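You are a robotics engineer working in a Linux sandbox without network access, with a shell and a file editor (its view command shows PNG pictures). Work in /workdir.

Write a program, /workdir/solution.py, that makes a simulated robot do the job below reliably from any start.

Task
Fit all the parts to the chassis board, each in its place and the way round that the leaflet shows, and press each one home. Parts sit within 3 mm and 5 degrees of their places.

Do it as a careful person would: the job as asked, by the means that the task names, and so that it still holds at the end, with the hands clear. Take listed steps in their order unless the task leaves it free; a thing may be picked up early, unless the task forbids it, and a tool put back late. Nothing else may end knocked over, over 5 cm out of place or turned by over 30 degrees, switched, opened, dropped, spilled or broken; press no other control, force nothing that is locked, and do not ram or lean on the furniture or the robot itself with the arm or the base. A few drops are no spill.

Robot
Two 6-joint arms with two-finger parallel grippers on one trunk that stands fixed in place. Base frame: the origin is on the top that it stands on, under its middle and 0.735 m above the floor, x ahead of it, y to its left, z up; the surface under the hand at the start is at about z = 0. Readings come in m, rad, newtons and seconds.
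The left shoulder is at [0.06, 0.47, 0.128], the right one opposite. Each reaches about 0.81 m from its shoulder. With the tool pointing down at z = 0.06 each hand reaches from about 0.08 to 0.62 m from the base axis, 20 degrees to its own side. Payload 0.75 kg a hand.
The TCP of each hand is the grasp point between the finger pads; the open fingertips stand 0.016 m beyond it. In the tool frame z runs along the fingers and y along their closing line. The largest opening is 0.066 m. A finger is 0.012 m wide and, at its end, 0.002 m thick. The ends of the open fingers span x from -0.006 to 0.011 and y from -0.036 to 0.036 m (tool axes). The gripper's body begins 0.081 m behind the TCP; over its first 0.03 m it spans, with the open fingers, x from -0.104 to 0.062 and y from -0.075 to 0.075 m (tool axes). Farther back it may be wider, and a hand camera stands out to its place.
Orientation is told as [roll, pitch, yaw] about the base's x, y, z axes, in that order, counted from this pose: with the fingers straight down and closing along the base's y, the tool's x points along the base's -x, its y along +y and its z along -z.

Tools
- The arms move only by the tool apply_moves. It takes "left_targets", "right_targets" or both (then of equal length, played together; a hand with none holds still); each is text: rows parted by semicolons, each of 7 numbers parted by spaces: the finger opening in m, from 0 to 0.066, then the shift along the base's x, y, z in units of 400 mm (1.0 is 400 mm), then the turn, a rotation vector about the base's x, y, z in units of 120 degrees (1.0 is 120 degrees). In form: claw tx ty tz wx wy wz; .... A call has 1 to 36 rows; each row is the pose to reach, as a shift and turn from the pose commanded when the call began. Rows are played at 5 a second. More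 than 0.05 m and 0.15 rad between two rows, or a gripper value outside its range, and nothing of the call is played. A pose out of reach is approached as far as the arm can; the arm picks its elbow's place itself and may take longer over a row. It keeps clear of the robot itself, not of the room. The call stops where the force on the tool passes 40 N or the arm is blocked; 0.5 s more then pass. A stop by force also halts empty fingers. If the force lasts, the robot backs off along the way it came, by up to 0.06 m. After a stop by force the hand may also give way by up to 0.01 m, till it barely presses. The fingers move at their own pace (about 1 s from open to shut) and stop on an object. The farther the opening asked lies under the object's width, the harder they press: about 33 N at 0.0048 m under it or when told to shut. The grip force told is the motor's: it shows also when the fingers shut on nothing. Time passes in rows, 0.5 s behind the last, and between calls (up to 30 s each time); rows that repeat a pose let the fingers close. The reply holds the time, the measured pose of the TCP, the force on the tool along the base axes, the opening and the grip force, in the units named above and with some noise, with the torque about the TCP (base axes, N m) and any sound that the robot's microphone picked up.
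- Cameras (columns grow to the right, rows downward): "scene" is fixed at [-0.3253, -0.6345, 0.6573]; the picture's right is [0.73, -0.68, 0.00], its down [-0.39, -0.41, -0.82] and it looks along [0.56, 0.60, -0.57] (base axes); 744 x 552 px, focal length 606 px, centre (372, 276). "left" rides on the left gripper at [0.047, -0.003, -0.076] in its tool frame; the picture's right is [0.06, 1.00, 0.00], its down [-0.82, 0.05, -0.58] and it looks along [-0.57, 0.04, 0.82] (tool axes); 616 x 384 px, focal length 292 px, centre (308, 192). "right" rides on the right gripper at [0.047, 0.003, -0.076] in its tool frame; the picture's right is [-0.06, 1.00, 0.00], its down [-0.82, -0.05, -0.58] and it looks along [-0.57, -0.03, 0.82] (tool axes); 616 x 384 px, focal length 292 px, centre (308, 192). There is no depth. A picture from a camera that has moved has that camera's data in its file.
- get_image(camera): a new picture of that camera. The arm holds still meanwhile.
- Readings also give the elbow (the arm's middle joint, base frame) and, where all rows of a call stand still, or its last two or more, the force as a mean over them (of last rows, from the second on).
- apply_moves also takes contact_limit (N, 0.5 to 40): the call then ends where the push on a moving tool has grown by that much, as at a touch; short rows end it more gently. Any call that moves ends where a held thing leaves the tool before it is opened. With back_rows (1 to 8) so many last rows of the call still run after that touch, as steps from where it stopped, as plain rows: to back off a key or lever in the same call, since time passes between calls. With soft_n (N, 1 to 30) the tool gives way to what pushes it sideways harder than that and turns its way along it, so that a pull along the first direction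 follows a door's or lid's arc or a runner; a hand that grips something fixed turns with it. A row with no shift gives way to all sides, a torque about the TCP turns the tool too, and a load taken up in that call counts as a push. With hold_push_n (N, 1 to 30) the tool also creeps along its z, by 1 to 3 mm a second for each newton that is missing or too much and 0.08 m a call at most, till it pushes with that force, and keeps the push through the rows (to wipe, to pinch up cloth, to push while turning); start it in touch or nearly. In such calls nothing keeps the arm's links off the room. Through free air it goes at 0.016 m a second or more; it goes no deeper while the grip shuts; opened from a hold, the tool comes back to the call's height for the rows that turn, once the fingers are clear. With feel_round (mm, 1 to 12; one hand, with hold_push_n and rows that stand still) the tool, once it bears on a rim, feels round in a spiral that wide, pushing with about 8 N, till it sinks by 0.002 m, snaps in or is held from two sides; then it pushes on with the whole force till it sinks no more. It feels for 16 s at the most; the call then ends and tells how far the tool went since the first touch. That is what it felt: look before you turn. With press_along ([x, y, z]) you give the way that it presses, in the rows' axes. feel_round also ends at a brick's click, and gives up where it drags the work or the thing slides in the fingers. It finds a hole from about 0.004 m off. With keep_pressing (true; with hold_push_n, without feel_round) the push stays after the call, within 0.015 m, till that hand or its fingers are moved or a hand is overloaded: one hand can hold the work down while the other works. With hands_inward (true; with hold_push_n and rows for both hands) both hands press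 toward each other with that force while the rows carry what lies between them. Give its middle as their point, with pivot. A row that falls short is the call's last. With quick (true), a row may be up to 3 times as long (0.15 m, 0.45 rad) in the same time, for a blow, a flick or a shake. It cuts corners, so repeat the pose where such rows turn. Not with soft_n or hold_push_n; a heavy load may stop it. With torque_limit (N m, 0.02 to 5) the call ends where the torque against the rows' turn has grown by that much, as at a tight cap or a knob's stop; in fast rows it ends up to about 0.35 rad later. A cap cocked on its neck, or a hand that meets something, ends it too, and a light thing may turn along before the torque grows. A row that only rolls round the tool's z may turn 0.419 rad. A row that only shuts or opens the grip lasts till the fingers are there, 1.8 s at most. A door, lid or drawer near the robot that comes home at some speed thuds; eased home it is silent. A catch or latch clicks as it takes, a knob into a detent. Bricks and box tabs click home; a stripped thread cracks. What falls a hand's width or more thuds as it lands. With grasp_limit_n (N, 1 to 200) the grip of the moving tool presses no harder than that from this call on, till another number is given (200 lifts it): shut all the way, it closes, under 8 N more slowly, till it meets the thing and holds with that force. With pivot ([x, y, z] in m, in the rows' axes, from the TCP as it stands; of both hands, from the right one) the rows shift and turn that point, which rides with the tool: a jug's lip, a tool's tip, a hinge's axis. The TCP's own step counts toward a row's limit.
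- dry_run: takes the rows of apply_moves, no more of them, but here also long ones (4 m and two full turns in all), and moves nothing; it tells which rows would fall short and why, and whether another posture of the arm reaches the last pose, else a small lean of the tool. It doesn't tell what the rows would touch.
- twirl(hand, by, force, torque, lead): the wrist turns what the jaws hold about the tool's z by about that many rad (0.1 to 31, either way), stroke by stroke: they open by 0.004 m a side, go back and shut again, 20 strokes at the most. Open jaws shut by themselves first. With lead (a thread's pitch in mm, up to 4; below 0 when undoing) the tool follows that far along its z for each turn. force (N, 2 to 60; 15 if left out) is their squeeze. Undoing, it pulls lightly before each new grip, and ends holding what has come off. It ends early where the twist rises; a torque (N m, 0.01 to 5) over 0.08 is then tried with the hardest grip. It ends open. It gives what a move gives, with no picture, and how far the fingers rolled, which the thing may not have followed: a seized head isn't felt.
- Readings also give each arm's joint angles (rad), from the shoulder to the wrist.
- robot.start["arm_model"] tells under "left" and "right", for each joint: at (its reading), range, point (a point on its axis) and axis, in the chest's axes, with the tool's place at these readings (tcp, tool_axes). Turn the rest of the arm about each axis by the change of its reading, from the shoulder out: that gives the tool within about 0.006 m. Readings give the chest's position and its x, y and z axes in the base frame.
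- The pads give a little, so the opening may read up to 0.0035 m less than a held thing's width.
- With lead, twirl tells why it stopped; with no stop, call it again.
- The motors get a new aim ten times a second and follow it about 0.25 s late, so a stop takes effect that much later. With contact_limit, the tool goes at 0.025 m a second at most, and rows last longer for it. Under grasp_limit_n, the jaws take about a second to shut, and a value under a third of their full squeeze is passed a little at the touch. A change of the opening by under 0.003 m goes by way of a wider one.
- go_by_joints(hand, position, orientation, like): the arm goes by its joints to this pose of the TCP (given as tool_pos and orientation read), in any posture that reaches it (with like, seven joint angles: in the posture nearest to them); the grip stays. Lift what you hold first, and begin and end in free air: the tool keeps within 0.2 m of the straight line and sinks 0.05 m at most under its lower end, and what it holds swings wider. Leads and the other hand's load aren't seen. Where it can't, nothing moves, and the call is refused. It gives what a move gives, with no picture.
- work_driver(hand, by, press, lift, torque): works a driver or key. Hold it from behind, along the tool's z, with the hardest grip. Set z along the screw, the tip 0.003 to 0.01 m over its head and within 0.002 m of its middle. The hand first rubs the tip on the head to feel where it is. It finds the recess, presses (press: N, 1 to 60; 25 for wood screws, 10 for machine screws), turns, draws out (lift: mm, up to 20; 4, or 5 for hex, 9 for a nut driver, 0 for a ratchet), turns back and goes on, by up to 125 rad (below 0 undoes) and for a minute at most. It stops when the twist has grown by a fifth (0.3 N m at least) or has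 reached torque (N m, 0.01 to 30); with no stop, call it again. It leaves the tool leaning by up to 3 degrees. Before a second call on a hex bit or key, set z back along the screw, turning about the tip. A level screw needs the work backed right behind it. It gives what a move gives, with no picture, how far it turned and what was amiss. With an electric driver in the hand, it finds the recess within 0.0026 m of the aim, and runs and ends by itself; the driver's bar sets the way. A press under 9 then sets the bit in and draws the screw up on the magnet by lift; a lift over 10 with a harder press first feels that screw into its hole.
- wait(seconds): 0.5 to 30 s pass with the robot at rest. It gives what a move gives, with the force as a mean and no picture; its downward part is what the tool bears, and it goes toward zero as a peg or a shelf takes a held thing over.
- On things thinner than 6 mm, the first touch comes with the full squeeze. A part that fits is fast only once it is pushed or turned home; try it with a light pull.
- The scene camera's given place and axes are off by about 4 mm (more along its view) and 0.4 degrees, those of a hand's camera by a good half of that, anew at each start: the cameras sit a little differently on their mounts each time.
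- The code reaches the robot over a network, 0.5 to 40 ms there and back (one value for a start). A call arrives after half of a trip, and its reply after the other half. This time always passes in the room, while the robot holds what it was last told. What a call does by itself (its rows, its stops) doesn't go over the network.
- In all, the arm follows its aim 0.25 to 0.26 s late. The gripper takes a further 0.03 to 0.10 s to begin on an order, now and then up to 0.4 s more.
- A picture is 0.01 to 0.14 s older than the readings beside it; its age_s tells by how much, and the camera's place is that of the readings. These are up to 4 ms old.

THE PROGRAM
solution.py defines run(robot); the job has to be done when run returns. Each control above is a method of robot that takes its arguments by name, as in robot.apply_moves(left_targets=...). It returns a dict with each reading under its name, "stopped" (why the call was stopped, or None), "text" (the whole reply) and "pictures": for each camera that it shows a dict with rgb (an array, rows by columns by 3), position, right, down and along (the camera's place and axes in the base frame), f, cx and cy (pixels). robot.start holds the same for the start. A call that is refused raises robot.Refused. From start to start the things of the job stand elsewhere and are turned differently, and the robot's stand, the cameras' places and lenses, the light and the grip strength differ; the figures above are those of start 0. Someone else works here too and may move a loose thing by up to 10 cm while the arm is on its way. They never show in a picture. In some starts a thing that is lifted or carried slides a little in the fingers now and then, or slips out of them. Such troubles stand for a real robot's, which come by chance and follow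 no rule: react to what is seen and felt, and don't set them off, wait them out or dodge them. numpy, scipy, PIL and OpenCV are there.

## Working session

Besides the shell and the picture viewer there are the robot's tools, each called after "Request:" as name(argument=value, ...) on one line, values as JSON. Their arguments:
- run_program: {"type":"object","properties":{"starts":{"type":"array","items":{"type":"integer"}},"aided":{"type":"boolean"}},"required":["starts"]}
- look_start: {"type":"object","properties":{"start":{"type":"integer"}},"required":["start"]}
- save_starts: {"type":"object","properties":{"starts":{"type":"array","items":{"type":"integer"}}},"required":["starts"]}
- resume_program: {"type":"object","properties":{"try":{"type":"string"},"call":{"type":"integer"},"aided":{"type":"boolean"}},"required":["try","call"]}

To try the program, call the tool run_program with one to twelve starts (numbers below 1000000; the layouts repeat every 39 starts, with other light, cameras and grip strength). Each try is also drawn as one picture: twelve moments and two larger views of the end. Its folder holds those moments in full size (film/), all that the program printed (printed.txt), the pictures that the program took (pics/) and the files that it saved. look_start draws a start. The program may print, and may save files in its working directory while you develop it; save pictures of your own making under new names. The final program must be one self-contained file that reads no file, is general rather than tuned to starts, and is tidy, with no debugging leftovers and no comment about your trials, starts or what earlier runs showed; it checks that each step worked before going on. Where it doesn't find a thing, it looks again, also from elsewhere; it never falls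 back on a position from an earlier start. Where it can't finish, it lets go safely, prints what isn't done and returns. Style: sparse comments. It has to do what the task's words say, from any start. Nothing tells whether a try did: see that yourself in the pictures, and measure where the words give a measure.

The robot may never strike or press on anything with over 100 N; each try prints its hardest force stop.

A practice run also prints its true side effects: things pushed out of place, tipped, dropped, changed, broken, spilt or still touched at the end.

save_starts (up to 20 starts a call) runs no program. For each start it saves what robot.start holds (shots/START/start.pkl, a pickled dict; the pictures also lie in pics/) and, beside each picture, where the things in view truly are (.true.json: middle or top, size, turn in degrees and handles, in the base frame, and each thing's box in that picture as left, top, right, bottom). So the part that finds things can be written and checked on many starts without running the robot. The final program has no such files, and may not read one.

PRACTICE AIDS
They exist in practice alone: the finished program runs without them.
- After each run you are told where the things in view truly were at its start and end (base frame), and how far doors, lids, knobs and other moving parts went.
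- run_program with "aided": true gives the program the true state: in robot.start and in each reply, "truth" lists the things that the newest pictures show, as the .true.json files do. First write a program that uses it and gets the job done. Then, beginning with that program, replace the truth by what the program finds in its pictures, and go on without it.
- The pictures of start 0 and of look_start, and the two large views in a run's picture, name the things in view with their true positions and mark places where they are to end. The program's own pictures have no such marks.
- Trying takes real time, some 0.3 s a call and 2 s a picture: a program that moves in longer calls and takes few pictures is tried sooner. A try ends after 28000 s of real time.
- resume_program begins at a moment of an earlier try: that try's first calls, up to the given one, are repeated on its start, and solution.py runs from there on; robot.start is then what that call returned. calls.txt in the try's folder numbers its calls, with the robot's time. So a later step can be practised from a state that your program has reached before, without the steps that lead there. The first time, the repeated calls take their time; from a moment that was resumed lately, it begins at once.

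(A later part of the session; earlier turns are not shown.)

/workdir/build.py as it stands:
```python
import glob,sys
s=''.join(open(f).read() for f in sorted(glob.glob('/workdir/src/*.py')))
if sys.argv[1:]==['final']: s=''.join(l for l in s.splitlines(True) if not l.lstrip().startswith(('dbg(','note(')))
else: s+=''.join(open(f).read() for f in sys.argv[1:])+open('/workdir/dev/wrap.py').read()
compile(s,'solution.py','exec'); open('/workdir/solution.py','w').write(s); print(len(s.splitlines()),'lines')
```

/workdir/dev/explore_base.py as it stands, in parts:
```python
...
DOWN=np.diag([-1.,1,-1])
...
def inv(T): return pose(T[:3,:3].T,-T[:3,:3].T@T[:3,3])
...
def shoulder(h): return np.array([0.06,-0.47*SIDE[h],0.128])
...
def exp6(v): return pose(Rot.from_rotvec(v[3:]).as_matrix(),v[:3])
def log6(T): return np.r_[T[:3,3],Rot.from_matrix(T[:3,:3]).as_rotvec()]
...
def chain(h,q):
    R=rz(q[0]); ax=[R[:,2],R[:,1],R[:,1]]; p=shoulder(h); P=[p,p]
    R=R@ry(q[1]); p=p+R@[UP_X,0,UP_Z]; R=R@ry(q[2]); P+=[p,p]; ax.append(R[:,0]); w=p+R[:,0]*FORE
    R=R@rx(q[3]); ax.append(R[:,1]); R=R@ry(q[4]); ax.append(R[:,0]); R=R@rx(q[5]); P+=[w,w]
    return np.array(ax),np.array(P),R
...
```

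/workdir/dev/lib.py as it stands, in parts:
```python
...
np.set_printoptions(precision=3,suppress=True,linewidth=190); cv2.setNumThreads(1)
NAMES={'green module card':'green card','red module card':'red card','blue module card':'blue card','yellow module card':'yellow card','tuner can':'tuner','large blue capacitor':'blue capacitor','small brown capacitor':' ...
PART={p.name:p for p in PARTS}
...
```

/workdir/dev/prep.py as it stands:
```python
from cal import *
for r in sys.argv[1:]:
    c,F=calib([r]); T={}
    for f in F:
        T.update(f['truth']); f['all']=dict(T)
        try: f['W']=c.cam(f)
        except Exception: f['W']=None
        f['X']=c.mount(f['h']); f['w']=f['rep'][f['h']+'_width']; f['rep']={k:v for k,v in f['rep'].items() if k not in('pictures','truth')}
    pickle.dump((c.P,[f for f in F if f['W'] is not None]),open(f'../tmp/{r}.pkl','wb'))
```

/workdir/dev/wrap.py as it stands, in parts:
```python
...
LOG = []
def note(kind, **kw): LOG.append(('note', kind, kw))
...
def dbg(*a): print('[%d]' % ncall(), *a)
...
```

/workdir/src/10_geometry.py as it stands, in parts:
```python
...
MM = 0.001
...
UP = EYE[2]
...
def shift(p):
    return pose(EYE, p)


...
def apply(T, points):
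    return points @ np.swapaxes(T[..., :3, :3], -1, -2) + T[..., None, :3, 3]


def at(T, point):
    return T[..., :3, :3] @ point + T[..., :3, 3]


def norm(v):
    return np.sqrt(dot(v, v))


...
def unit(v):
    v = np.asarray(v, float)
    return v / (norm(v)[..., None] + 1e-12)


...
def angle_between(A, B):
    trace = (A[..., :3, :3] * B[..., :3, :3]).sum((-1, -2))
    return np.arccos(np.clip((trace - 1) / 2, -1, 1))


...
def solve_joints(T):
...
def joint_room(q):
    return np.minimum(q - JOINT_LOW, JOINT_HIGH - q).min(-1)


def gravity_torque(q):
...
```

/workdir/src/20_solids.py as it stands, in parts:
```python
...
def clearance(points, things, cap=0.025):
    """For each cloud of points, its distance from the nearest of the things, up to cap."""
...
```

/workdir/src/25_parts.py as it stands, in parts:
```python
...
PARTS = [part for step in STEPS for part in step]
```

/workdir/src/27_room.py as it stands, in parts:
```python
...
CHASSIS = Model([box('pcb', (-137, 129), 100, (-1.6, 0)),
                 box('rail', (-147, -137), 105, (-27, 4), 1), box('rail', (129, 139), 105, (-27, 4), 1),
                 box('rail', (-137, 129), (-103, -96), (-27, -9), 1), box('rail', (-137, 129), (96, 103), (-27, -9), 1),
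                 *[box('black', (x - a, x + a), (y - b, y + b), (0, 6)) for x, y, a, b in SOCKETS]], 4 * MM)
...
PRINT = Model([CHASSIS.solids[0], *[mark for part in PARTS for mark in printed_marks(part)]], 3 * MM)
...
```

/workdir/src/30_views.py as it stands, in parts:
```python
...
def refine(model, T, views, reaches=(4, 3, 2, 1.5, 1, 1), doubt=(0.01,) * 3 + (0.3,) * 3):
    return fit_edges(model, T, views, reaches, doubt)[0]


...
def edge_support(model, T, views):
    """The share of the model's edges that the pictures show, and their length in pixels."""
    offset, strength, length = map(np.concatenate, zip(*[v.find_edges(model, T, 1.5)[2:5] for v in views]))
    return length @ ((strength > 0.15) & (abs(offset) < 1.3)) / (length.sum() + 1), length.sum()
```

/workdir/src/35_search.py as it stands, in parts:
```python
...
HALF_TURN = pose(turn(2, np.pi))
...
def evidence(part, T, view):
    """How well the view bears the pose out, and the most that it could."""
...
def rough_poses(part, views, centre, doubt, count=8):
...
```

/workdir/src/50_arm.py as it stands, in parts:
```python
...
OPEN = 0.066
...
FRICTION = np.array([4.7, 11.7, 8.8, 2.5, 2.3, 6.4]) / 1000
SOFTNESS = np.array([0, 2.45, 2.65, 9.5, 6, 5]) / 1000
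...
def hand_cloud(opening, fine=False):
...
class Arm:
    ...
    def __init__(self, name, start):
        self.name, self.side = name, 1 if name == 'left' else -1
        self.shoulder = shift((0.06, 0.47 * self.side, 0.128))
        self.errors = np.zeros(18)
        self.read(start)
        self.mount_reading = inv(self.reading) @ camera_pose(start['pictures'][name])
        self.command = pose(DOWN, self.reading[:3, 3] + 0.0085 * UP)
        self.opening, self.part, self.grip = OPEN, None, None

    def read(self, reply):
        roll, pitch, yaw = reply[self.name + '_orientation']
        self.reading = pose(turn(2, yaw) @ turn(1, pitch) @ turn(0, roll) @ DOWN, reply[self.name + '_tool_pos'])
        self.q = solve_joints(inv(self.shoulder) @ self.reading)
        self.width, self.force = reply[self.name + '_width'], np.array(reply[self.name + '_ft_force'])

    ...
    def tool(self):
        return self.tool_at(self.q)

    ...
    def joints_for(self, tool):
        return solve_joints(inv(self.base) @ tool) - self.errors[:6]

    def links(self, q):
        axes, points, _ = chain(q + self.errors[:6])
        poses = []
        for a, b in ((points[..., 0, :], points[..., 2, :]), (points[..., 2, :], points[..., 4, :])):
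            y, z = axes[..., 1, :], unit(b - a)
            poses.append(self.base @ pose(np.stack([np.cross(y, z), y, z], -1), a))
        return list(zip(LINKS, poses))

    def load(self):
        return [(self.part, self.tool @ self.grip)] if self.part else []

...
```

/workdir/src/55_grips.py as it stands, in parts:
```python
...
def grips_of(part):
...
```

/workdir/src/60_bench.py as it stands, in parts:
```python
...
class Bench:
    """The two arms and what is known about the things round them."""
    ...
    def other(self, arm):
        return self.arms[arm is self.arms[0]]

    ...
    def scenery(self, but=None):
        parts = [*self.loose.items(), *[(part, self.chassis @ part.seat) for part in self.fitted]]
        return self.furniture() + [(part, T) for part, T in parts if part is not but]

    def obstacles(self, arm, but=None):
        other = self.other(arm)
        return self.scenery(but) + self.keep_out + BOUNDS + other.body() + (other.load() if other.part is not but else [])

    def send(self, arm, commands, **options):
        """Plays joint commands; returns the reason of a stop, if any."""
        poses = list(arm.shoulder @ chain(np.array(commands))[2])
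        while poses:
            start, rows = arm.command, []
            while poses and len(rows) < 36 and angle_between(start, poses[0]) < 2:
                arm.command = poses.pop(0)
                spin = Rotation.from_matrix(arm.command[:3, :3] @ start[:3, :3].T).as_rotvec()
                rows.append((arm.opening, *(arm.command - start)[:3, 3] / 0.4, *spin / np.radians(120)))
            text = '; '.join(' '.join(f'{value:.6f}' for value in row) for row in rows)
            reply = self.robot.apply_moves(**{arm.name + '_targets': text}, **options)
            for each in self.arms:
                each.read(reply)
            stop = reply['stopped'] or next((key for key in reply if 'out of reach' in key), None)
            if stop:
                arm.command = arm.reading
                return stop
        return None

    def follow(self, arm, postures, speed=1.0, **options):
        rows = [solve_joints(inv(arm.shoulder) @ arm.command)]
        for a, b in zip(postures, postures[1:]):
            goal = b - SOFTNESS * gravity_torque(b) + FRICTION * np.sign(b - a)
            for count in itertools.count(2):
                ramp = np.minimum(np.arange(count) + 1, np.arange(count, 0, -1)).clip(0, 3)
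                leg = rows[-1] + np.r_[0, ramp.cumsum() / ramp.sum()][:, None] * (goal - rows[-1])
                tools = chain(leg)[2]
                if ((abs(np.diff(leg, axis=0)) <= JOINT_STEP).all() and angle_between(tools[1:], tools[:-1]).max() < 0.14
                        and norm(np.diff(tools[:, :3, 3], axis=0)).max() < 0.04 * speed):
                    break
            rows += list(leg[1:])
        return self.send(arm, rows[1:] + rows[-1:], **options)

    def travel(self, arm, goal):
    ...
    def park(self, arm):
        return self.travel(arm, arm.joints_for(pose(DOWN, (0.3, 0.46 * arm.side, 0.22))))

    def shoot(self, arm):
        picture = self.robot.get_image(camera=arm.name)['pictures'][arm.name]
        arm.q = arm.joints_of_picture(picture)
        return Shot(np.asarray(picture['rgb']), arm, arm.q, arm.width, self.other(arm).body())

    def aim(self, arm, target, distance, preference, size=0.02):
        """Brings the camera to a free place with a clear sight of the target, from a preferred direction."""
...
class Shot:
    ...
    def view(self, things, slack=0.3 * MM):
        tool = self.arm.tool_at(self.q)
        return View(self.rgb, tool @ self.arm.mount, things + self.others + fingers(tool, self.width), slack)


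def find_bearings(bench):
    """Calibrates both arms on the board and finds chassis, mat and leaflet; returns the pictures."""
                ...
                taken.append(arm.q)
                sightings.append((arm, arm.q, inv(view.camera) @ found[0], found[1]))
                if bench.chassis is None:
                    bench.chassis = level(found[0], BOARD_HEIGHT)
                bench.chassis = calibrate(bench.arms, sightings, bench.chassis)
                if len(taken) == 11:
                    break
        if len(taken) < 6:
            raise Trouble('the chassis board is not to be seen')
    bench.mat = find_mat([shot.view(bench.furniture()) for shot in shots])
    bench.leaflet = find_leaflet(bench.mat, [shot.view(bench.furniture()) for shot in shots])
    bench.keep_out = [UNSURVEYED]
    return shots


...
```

```bash
cd /workdir; python3 - <<'E'
import re
s=open('src/50_arm.py').read()
s=s.replace("""        self.opening, self.part, self.grip = OPEN, None, None
""","""        self.command_known, self.lead = False, np.array([-FRICTION, FRICTION])
        self.opening, self.part, self.grip = OPEN, None, None
""")
s=s.replace("""    def links(self, q):""","""    def command_for(self, q, heading):
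        \"\"\"The joint command that leaves the arm at q, against its weight and its joints' friction.\"\"\"
        return q - SOFTNESS * gravity_torque(q) + (self.lead * [1 - heading, 1 + heading]).mean(0)

    def links(self, q):""")
open('src/50_arm.py','w').write(s)
s=open('src/60_bench.py').read()
s=s.replace("""                arm.command = arm.reading
                return stop
        return None
""","""                arm.command, arm.command_known = arm.reading, False
                return stop
        return None

    def set_opening(self, arm, opening, **options):
        arm.opening = min(opening, OPEN)
        self.send(arm, [solve_joints(inv(arm.shoulder) @ arm.command)], **options)

    def restate(self, arm):
        \"\"\"Rows count from the commanded pose, so after a stop that is given outright once.\"\"\"
        q = arm.q - SOFTNESS * gravity_torque(arm.q)
        command = arm.shoulder @ chain(q)[2]
        try:
            reply = self.robot.go_by_joints(
                hand=arm.name, position=command[:3, 3].tolist(), like=arm.angles,
                orientation=Rotation.from_matrix(command[:3, :3] @ DOWN).as_euler('xyz').tolist())
        except self.robot.Refused:
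            dbg('go_by_joints refused', sys.exc_info()[1])
            return
        arm.read(reply)
        arm.command, arm.command_known = command, not reply['stopped']

    def glide(self, arm, goal, pace=0.006, learn=0.5, **options):
        \"\"\"Moves the tool straight to the goal; in free air it learns from where the joints stop.\"\"\"
        way = log6(inv(arm.tool) @ goal)
        count = int(max(norm(way[:3]) / pace, norm(way[3:]) / 0.05)) + 1
        postures = arm.joints_for(arm.tool @ exp6(np.arange(1, count + 1)[:, None] / count * way))
        heading = np.clip((postures - np.r_[[arm.q], postures[:-1]]) * count / 0.002, -1, 1)
        stop = self.send(arm, [arm.command_for(q, h) for q, h in zip(postures, heading)], **options)
        if not stop:
            miss = (postures[-1] - arm.q).clip(-0.008, 0.008)
            arm.lead += learn * miss * np.array([heading[-1] < -0.99, heading[-1] > 0.99])
        note('glide', arm=arm.name, goal=goal, tool=arm.tool, heading=heading[-1], miss=postures[-1] - arm.q, lead=arm.lead.copy(), way=way, learn=learn)
        return stop

    def settle(self, arm, goal, tolerance, point=PAD):
        for attempt in range(12):
            self.glide(arm, goal)
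            miss = at(arm.tool, point) - at(goal, point)
            if norm(miss * (1, 1, 0.6)) < tolerance * (1 + attempt / 8) and angle_between(arm.tool, goal) < 0.015:
                dbg('settled', attempt + 1, miss / MM)
                return True
        dbg('not settled', miss / MM)
        return False
""")
s=s.replace("goal = b - SOFTNESS * gravity_torque(b) + FRICTION * np.sign(b - a)","goal = arm.command_for(b, np.sign(b - a))")
open('src/60_bench.py','w').write(s)
s=open('src/50_arm.py').read()
s=s.replace("""        self.width, self.force = reply""","""        self.angles = list(reply[self.name + '_joint angles'])
        self.width, self.force = reply""")
open('src/50_arm.py','w').write(s)
E
cat > dev/aid.py <<'E'

TRUE_NAMES={'green module card':'green card','red module card':'red card','blue module card':'blue card','yellow module card':'yellow card','tuner can':'tuner','large blue capacitor':'blue capacitor','small brown capacitor':'brown capacitor','blue relay':'relay','white thermistor':'thermistor'}
PART={p.name:p for p in PARTS}
def truth():
    out={}
    for e in LOG:
        if e[0]!='note':
            t=e[2].get('truth') or []
            for th in (t['things'] if isinstance(t,dict) else t): out[TRUE_NAMES.get(th['name'],th['name'])]=th
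    return out
E
grep -n truth dev/explore_base.py dev/prep.py | head; cat > dev/x2.py <<'E'

def gaps(tools, widths, extra, things):
    out=np.zeros(len(tools))
    for w in np.unique(widths.round(3)):
        k=widths.round(3)==w; out[k]=clearance(apply(tools[k],hand_cloud(w+extra,True)),things,.008)
    return out

def one(b,robot,part,c):
    arm=b.arms[int(c[1]<b.chassis[1,3])]; g=grips_of(part)
    seat=b.chassis@part.seat
    if norm(seat[:2,3]-arm.shoulder[:2,3])>.66: return
    b.park(b.other(arm)); shots=[]; used=[]
    for k in range(3):
        if b.aim(arm,c,.13,lambda l:1.0*l[:,2]-sum(2*np.exp(-(norm(l-u)/.7)**2) for u in used)):
            shots.append(b.shoot(arm)); used.append(unit((arm.tool@arm.mount)[:3,3]-c))
    V=[s.view(b.scenery(part)) for s in shots]
    Ps,sc=rough_poses(part,V,c,.014); Ps=[refine(part,T,V,(3,2,1.5)) for T in Ps[:6]]; E=np.array([np.mean([evidence(part,T,v) for v in V],0) for T in Ps])
    T=refine(part,Ps[E[:,0].argmax()],V,(1.5,1,1)); dbg(part.name,'at',T[:3,3]*1000,'up',T[:3,2],E[:,0]); b.loose[part]=T
    if T[2,2]<.8: return
    ko=b.keep_out; b.keep_out=[]
    tools=T@inv(g.poses); best=None
    for S in ([seat,seat@HALF_TURN] if part.symmetric else [seat]):
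        t2=S@inv(g.poses)
        cost=g.costs+2*(1+tools[:,2,2])+4*(1+t2[:,2,2])+99*(joint_room(arm.joints_for(tools))<.08)+99*(joint_room(arm.joints_for(t2))<.08)+99*(joint_room(arm.joints_for(shift(.04*UP)@t2))<.02)+(norm(at(inv(g.poses),PAD)[:,:2])/.01)**2
        o=np.argsort(cost)[:400]; o=o[cost[o]<50]
        if not len(o): continue
        ok=(gaps(tools[o],g.widths[o],.012,b.obstacles(arm,part))>.001)&(gaps(t2[o],g.widths[o],.005,b.obstacles(arm,part))>.001)
        if ok.any() and (best is None or cost[o[ok][0]]<best[0]): best=cost[o[ok][0]],o[ok][0],S
    if best is None: dbg('no grip'); b.keep_out=ko; return
    _,k,S=best; G=g.poses[k]; w=g.widths[k]; tool=tools[k]
    dbg('grip pad',at(inv(G),PAD)*1000,'close',G[1,:3],'appr',G[2,:3],'w',w*1000)
    arm.opening=min(OPEN,w+.012); b.travel(arm,arm.joints_for(tool@shift(-.05*UP))); b.settle(arm,tool@shift(-.025*UP),.001)
    note('pic',tag='pre',part=part.name,T=T,cam=b.shoot(arm).view([]).camera)
    b.settle(arm,tool,.0007); before=arm.tool; b.set_opening(arm,0); dbg('width',arm.width*1000,robot.last[arm.name+'_gripper_force'],'moved',log6(inv(before)@arm.tool)*1000)
    arm.part=part; G=arm.grip=inv(arm.tool)@T; del b.loose[part]
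    b.glide(arm,shift(.04*UP)@arm.tool); dbg('width',arm.width*1000,arm.force)
    def inhand(tag):
        s=b.shoot(arm); v=s.view(b.scenery(),1e-6); H=refine(part,arm.tool@arm.grip,[v],(4,3,2,1.5,1,1),(.002,)*3+(.04,)*3); G2=inv(arm.tool)@H
        note('pic',tag=tag,part=part.name,T=H,cam=v.camera); dbg(tag,'in hand',log6(inv(arm.grip)@G2)*1000,evidence(part,H,v),'w',arm.width*1000); arm.grip=G2; return s
    inhand('lift')
    b.travel(arm,arm.joints_for(shift(.04*UP)@S@inv(arm.grip)))
    b.settle(arm,shift(.012*UP)@S@inv(arm.grip),.001)
    s=inhand('hover'); v=s.view(b.scenery()[1:]+arm.load(),1e-6)
    ch=refine(PRINT,b.chassis,[v],(3,2,1.5,1),(.003,)*3+(.01,)*3); S2=ch@inv(b.chassis)@S; dbg('seat corr',log6(inv(S)@S2)*1000,edge_support(PRINT,ch,[v])); S=S2
    tip=at(arm.grip,-.006*UP)
    def rep(tag): dbg(tag,log6(inv(S)@arm.tool@arm.grip)*1000,'F',arm.force,'w',arm.width*1000); return (inv(S)@arm.tool@arm.grip)[2,3]
    def to(x,y,z): return S@shift(np.array([x,y,z])*MM)@inv(arm.grip)
    for x,y in ((0,3),(0,-3),(3,0),(-3,0),(0,2),(0,-2),(2,0),(-2,0),(0,1),(0,-1),(1,0),(-1,0),(0,0)):
        b.settle(arm,to(x,y,9),.0005,tip); b.glide(arm,to(x,y,2),.002,0); z=rep('down %d %d'%(x,y))
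        if (x,y)!=(0,0):
            b.glide(arm,to(x,y,10),.003,0)
            if (inv(S)@arm.tool@arm.grip)[2,3]<.006: rep('STUCK'); break
    for d in (-1,-4,-8,-12,-16,-20,-25,-30,-36):
        if b.glide(arm,to(0,0,d),.003,0): break
        rep('press %d'%d)
    b.glide(arm,to(0,0,1),.006,0); rep('ease'); inhand('pressed')
    b.glide(arm,to(0,0,5),.003,0); rep('pull'); b.glide(arm,to(0,0,-1),.003,0); rep('back')
    b.set_opening(arm,w+.008); rep('open'); b.glide(arm,arm.tool@shift(-.04*UP),learn=0); arm.part=None; b.fitted.append(part)
    if not arm.command_known: b.restate(arm)
    v=b.shoot(arm).view(b.scenery(part),1e-6); H=refine(part,S,[v]); dbg('final',log6(inv(S)@H)*1000); note('pic',tag='final',part=part.name,T=H,cam=v.camera)
    b.glide(arm,shift(.03*UP)@arm.tool); b.keep_out=ko; return True

def run(robot):
    b=Bench(robot)
    for arm in b.arms: b.restate(arm); dbg(robot.last['text'] if arm.side>0 else '')
    shots=find_bearings(b); note('cal',e=[a.errors for a in b.arms],ch=b.chassis)
    tr=truth(); n=0
    names=[k for k,t in tr.items() if k in PART and t['tilt']<25]
    names.sort(key=lambda k:(PART[k].seat[2,3],'card' in k)); dbg(names)
    names=[k for k in names if 'card' not in k][:3]+['yellow card','green card','blue card']
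    for name in names:
        if name in tr and n<3:
            try: n+=bool(one(b,robot,PART[name],np.array(tr[name]['centre'])+np.r_[at(b.chassis,CHASSIS.centre)[:2]-tr['chassis board']['centre'][:2],0]))
            except Exception: traceback.print_exc(file=sys.stdout); return
E
python3 build.py dev/aid.py dev/x2.py
```

```text
dev/explore_base.py:63:            odd={k:v for k,v in rep.items() if not k.startswith(('left_','right_','chest','left joints','right joints','stops so','stopped in')) and k not in('text','truth','pictures','t') and v}
dev/explore_base.py:96:    t=rep.get('truth',[]); t=t['things'] if isinstance(t,dict) else t
dev/explore_base.py:102:    t=rep.get('truth',[]); t=t['things'] if isinstance(t,dict) else t
dev/explore_base.py:129:            out.append(dict(i=i,h=h,img=p['rgb'],C=camT(p),rep=last,cmd=c.get(h),tag=tag,truth=things(r),f=p['f']))
dev/explore_base.py:207:    b=F[0]['truth']['chassis board']; P=pose(rz(np.radians(b['yaw'])),[*b['centre'][:2],0.038])@pose(None,[.004,0,0])
dev/prep.py:5:        T.update(f['truth']); f['all']=dict(T)
dev/prep.py:8:        f['X']=c.mount(f['h']); f['w']=f['rep'][f['h']+'_width']; f['rep']={k:v for k,v in f['rep'].items() if k not in('pictures','truth')}
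1356 lines
```

```bash
cd /workdir; python3 - <<'E'
import json,glob
for s in range(39):
    f=glob.glob(f'/workdir/shots/{s}/**/*scene*.true.json',recursive=True)[0]
    print(s,[(t['name'],t['tilt'],round(t['centre'][1],2)) for t in json.load(open(f))['things'] if t['tilt']<25 and 'card' not in t['name'] and 'board' not in t['name']])
E
```

```text
0 [('yellow transformer', 22, -0.45), ('fuse carrier', 0, 0.38)]
1 [('yellow transformer', 0, -0.4), ('tuner can', 0, 0.41), ('long chip', 0, -0.24), ('fuse carrier', 0, 0.31)]
2 [('yellow transformer', 0, -0.4), ('tuner can', 0, 0.24), ('long chip', 0, -0.41), ('fuse carrier', 0, 0.45)]
3 [('yellow transformer', 0, -0.42), ('long chip', 0, -0.52), ('fuse carrier', 0, 0.3)]
4 [('yellow transformer', 22, -0.3), ('tuner can', 0, 0.24), ('long chip', 0, -0.42), ('fuse carrier', 0, 0.24)]
5 [('flyback transformer', 0, 0.36), ('tuner can', 0, 0.38), ('long chip', 0, -0.1), ('fuse carrier', 0, 0.31)]
6 [('yellow transformer', 23, -0.49), ('tuner can', 0, -0.04), ('long chip', 0, -0.36), ('fuse carrier', 0, 0.23)]
7 [('flyback transformer', 19, 0.41), ('tuner can', 0, 0.39), ('fuse carrier', 0, 0.01)]
8 [('yellow transformer', 22, -0.34), ('tuner can', 0, 0.13), ('long chip', 0, -0.13), ('fuse carrier', 0, 0.18)]
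9 [('yellow transformer', 0, -0.25), ('tuner can', 0, -0.08), ('long chip', 0, -0.37), ('mains choke', 0, -0.17), ('fuse carrier', 0, 0.18)]
10 [('tuner can', 0, 0.45), ('long chip', 0, -0.18), ('fuse carrier', 0, 0.38)]
11 [('tuner can', 0, 0.47), ('fuse carrier', 0, 0.33)]
12 [('long chip', 0, 0.02), ('fuse carrier', 0, 0.43)]
13 [('long chip', 0, -0.32), ('fuse carrier', 0, 0.0)]
14 [('flyback transformer', 21, 0.25), ('tuner can', 0, 0.04), ('large blue capacitor', 0, -0.41), ('blue relay', 0, -0.27)]
15 [('tuner can', 0, 0.24), ('long chip', 0, -0.17), ('fuse carrier', 0, 0.4)]
16 [('yellow transformer', 0, -0.41), ('tuner can', 8, 0.17), ('delay line', 0, 0.41), ('fuse carrier', 0, 0.47)]
17 [('flyback transformer', 13, 0.24), ('tuner can', 0, 0.35), ('large blue capacitor', 8, -0.41), ('small brown capacitor', 0, 0.14), ('long chip', 0, -0.28)]
18 [('yellow transformer', 0, -0.12), ('long chip', 7, -0.45), ('fuse carrier', 0, 0.17)]
19 [('yellow transformer', 0, -0.21), ('tuner can', 0, 0.3), ('long chip', 20, -0.38), ('fuse carrier', 0, 0.16)]
20 [('tuner can', 9, 0.3), ('long chip', 0, -0.31)]
21 [('yellow transformer', 0, -0.26), ('tuner can', 0, 0.09), ('long chip', 0, -0.38)]
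22 [('tuner can', 0, 0.49)]
23 [('yellow transformer', 22, -0.36), ('tuner can', 0, 0.29), ('long chip', 0, -0.2)]
24 [('small brown capacitor', 0, 0.28), ('long chip', 0, -0.47), ('fuse carrier', 0, 0.4)]
25 [('flyback transformer', 13, 0.31), ('long chip', 0, -0.13), ('fuse carrier', 0, 0.42)]
26 [('flyback transformer', 19, 0.3), ('yellow transformer', 22, -0.51), ('long chip', 0, -0.41), ('mains choke', 0, -0.35), ('fuse carrier', 0, 0.18)]
27 [('yellow transformer', 0, -0.08), ('tuner can', 0, 0.24), ('long chip', 0, -0.37), ('fuse carrier', 0, 0.44)]
28 [('silver heat sink', 0, -0.3), ('tuner can', 0, 0.02), ('long chip', 0, -0.26), ('fuse carrier', 0, 0.28)]
29 [('tuner can', 0, 0.4), ('long chip', 0, -0.41), ('fuse carrier', 0, 0.47)]
30 [('tuner can', 0, 0.47), ('long chip', 0, -0.18), ('fuse carrier', 0, 0.39)]
31 [('yellow transformer', 22, -0.39), ('tuner can', 0, 0.33), ('delay line', 10, 0.42), ('long chip', 0, -0.31)]
32 [('tuner can', 0, 0.24), ('long chip', 18, -0.08)]
33 [('tuner can', 0, 0.3), ('long chip', 0, -0.23), ('fuse carrier', 0, 0.23)]
34 []
35 [('yellow transformer', 0, -0.17), ('long chip', 0, -0.45), ('fuse carrier', 0, 0.38)]
36 [('gold heat sink', 0, 0.29), ('tuner can', 0, 0.51), ('large blue capacitor', 0, -0.2), ('fuse carrier', 0, 0.33)]
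37 [('long chip', 0, -0.11)]
38 [('flyback transformer', 0, 0.31), ('yellow transformer', 22, -0.4), ('tuner can', 0, 0.33), ('long chip', 0, -0.15), ('fuse carrier', 0, 0.45)]
```

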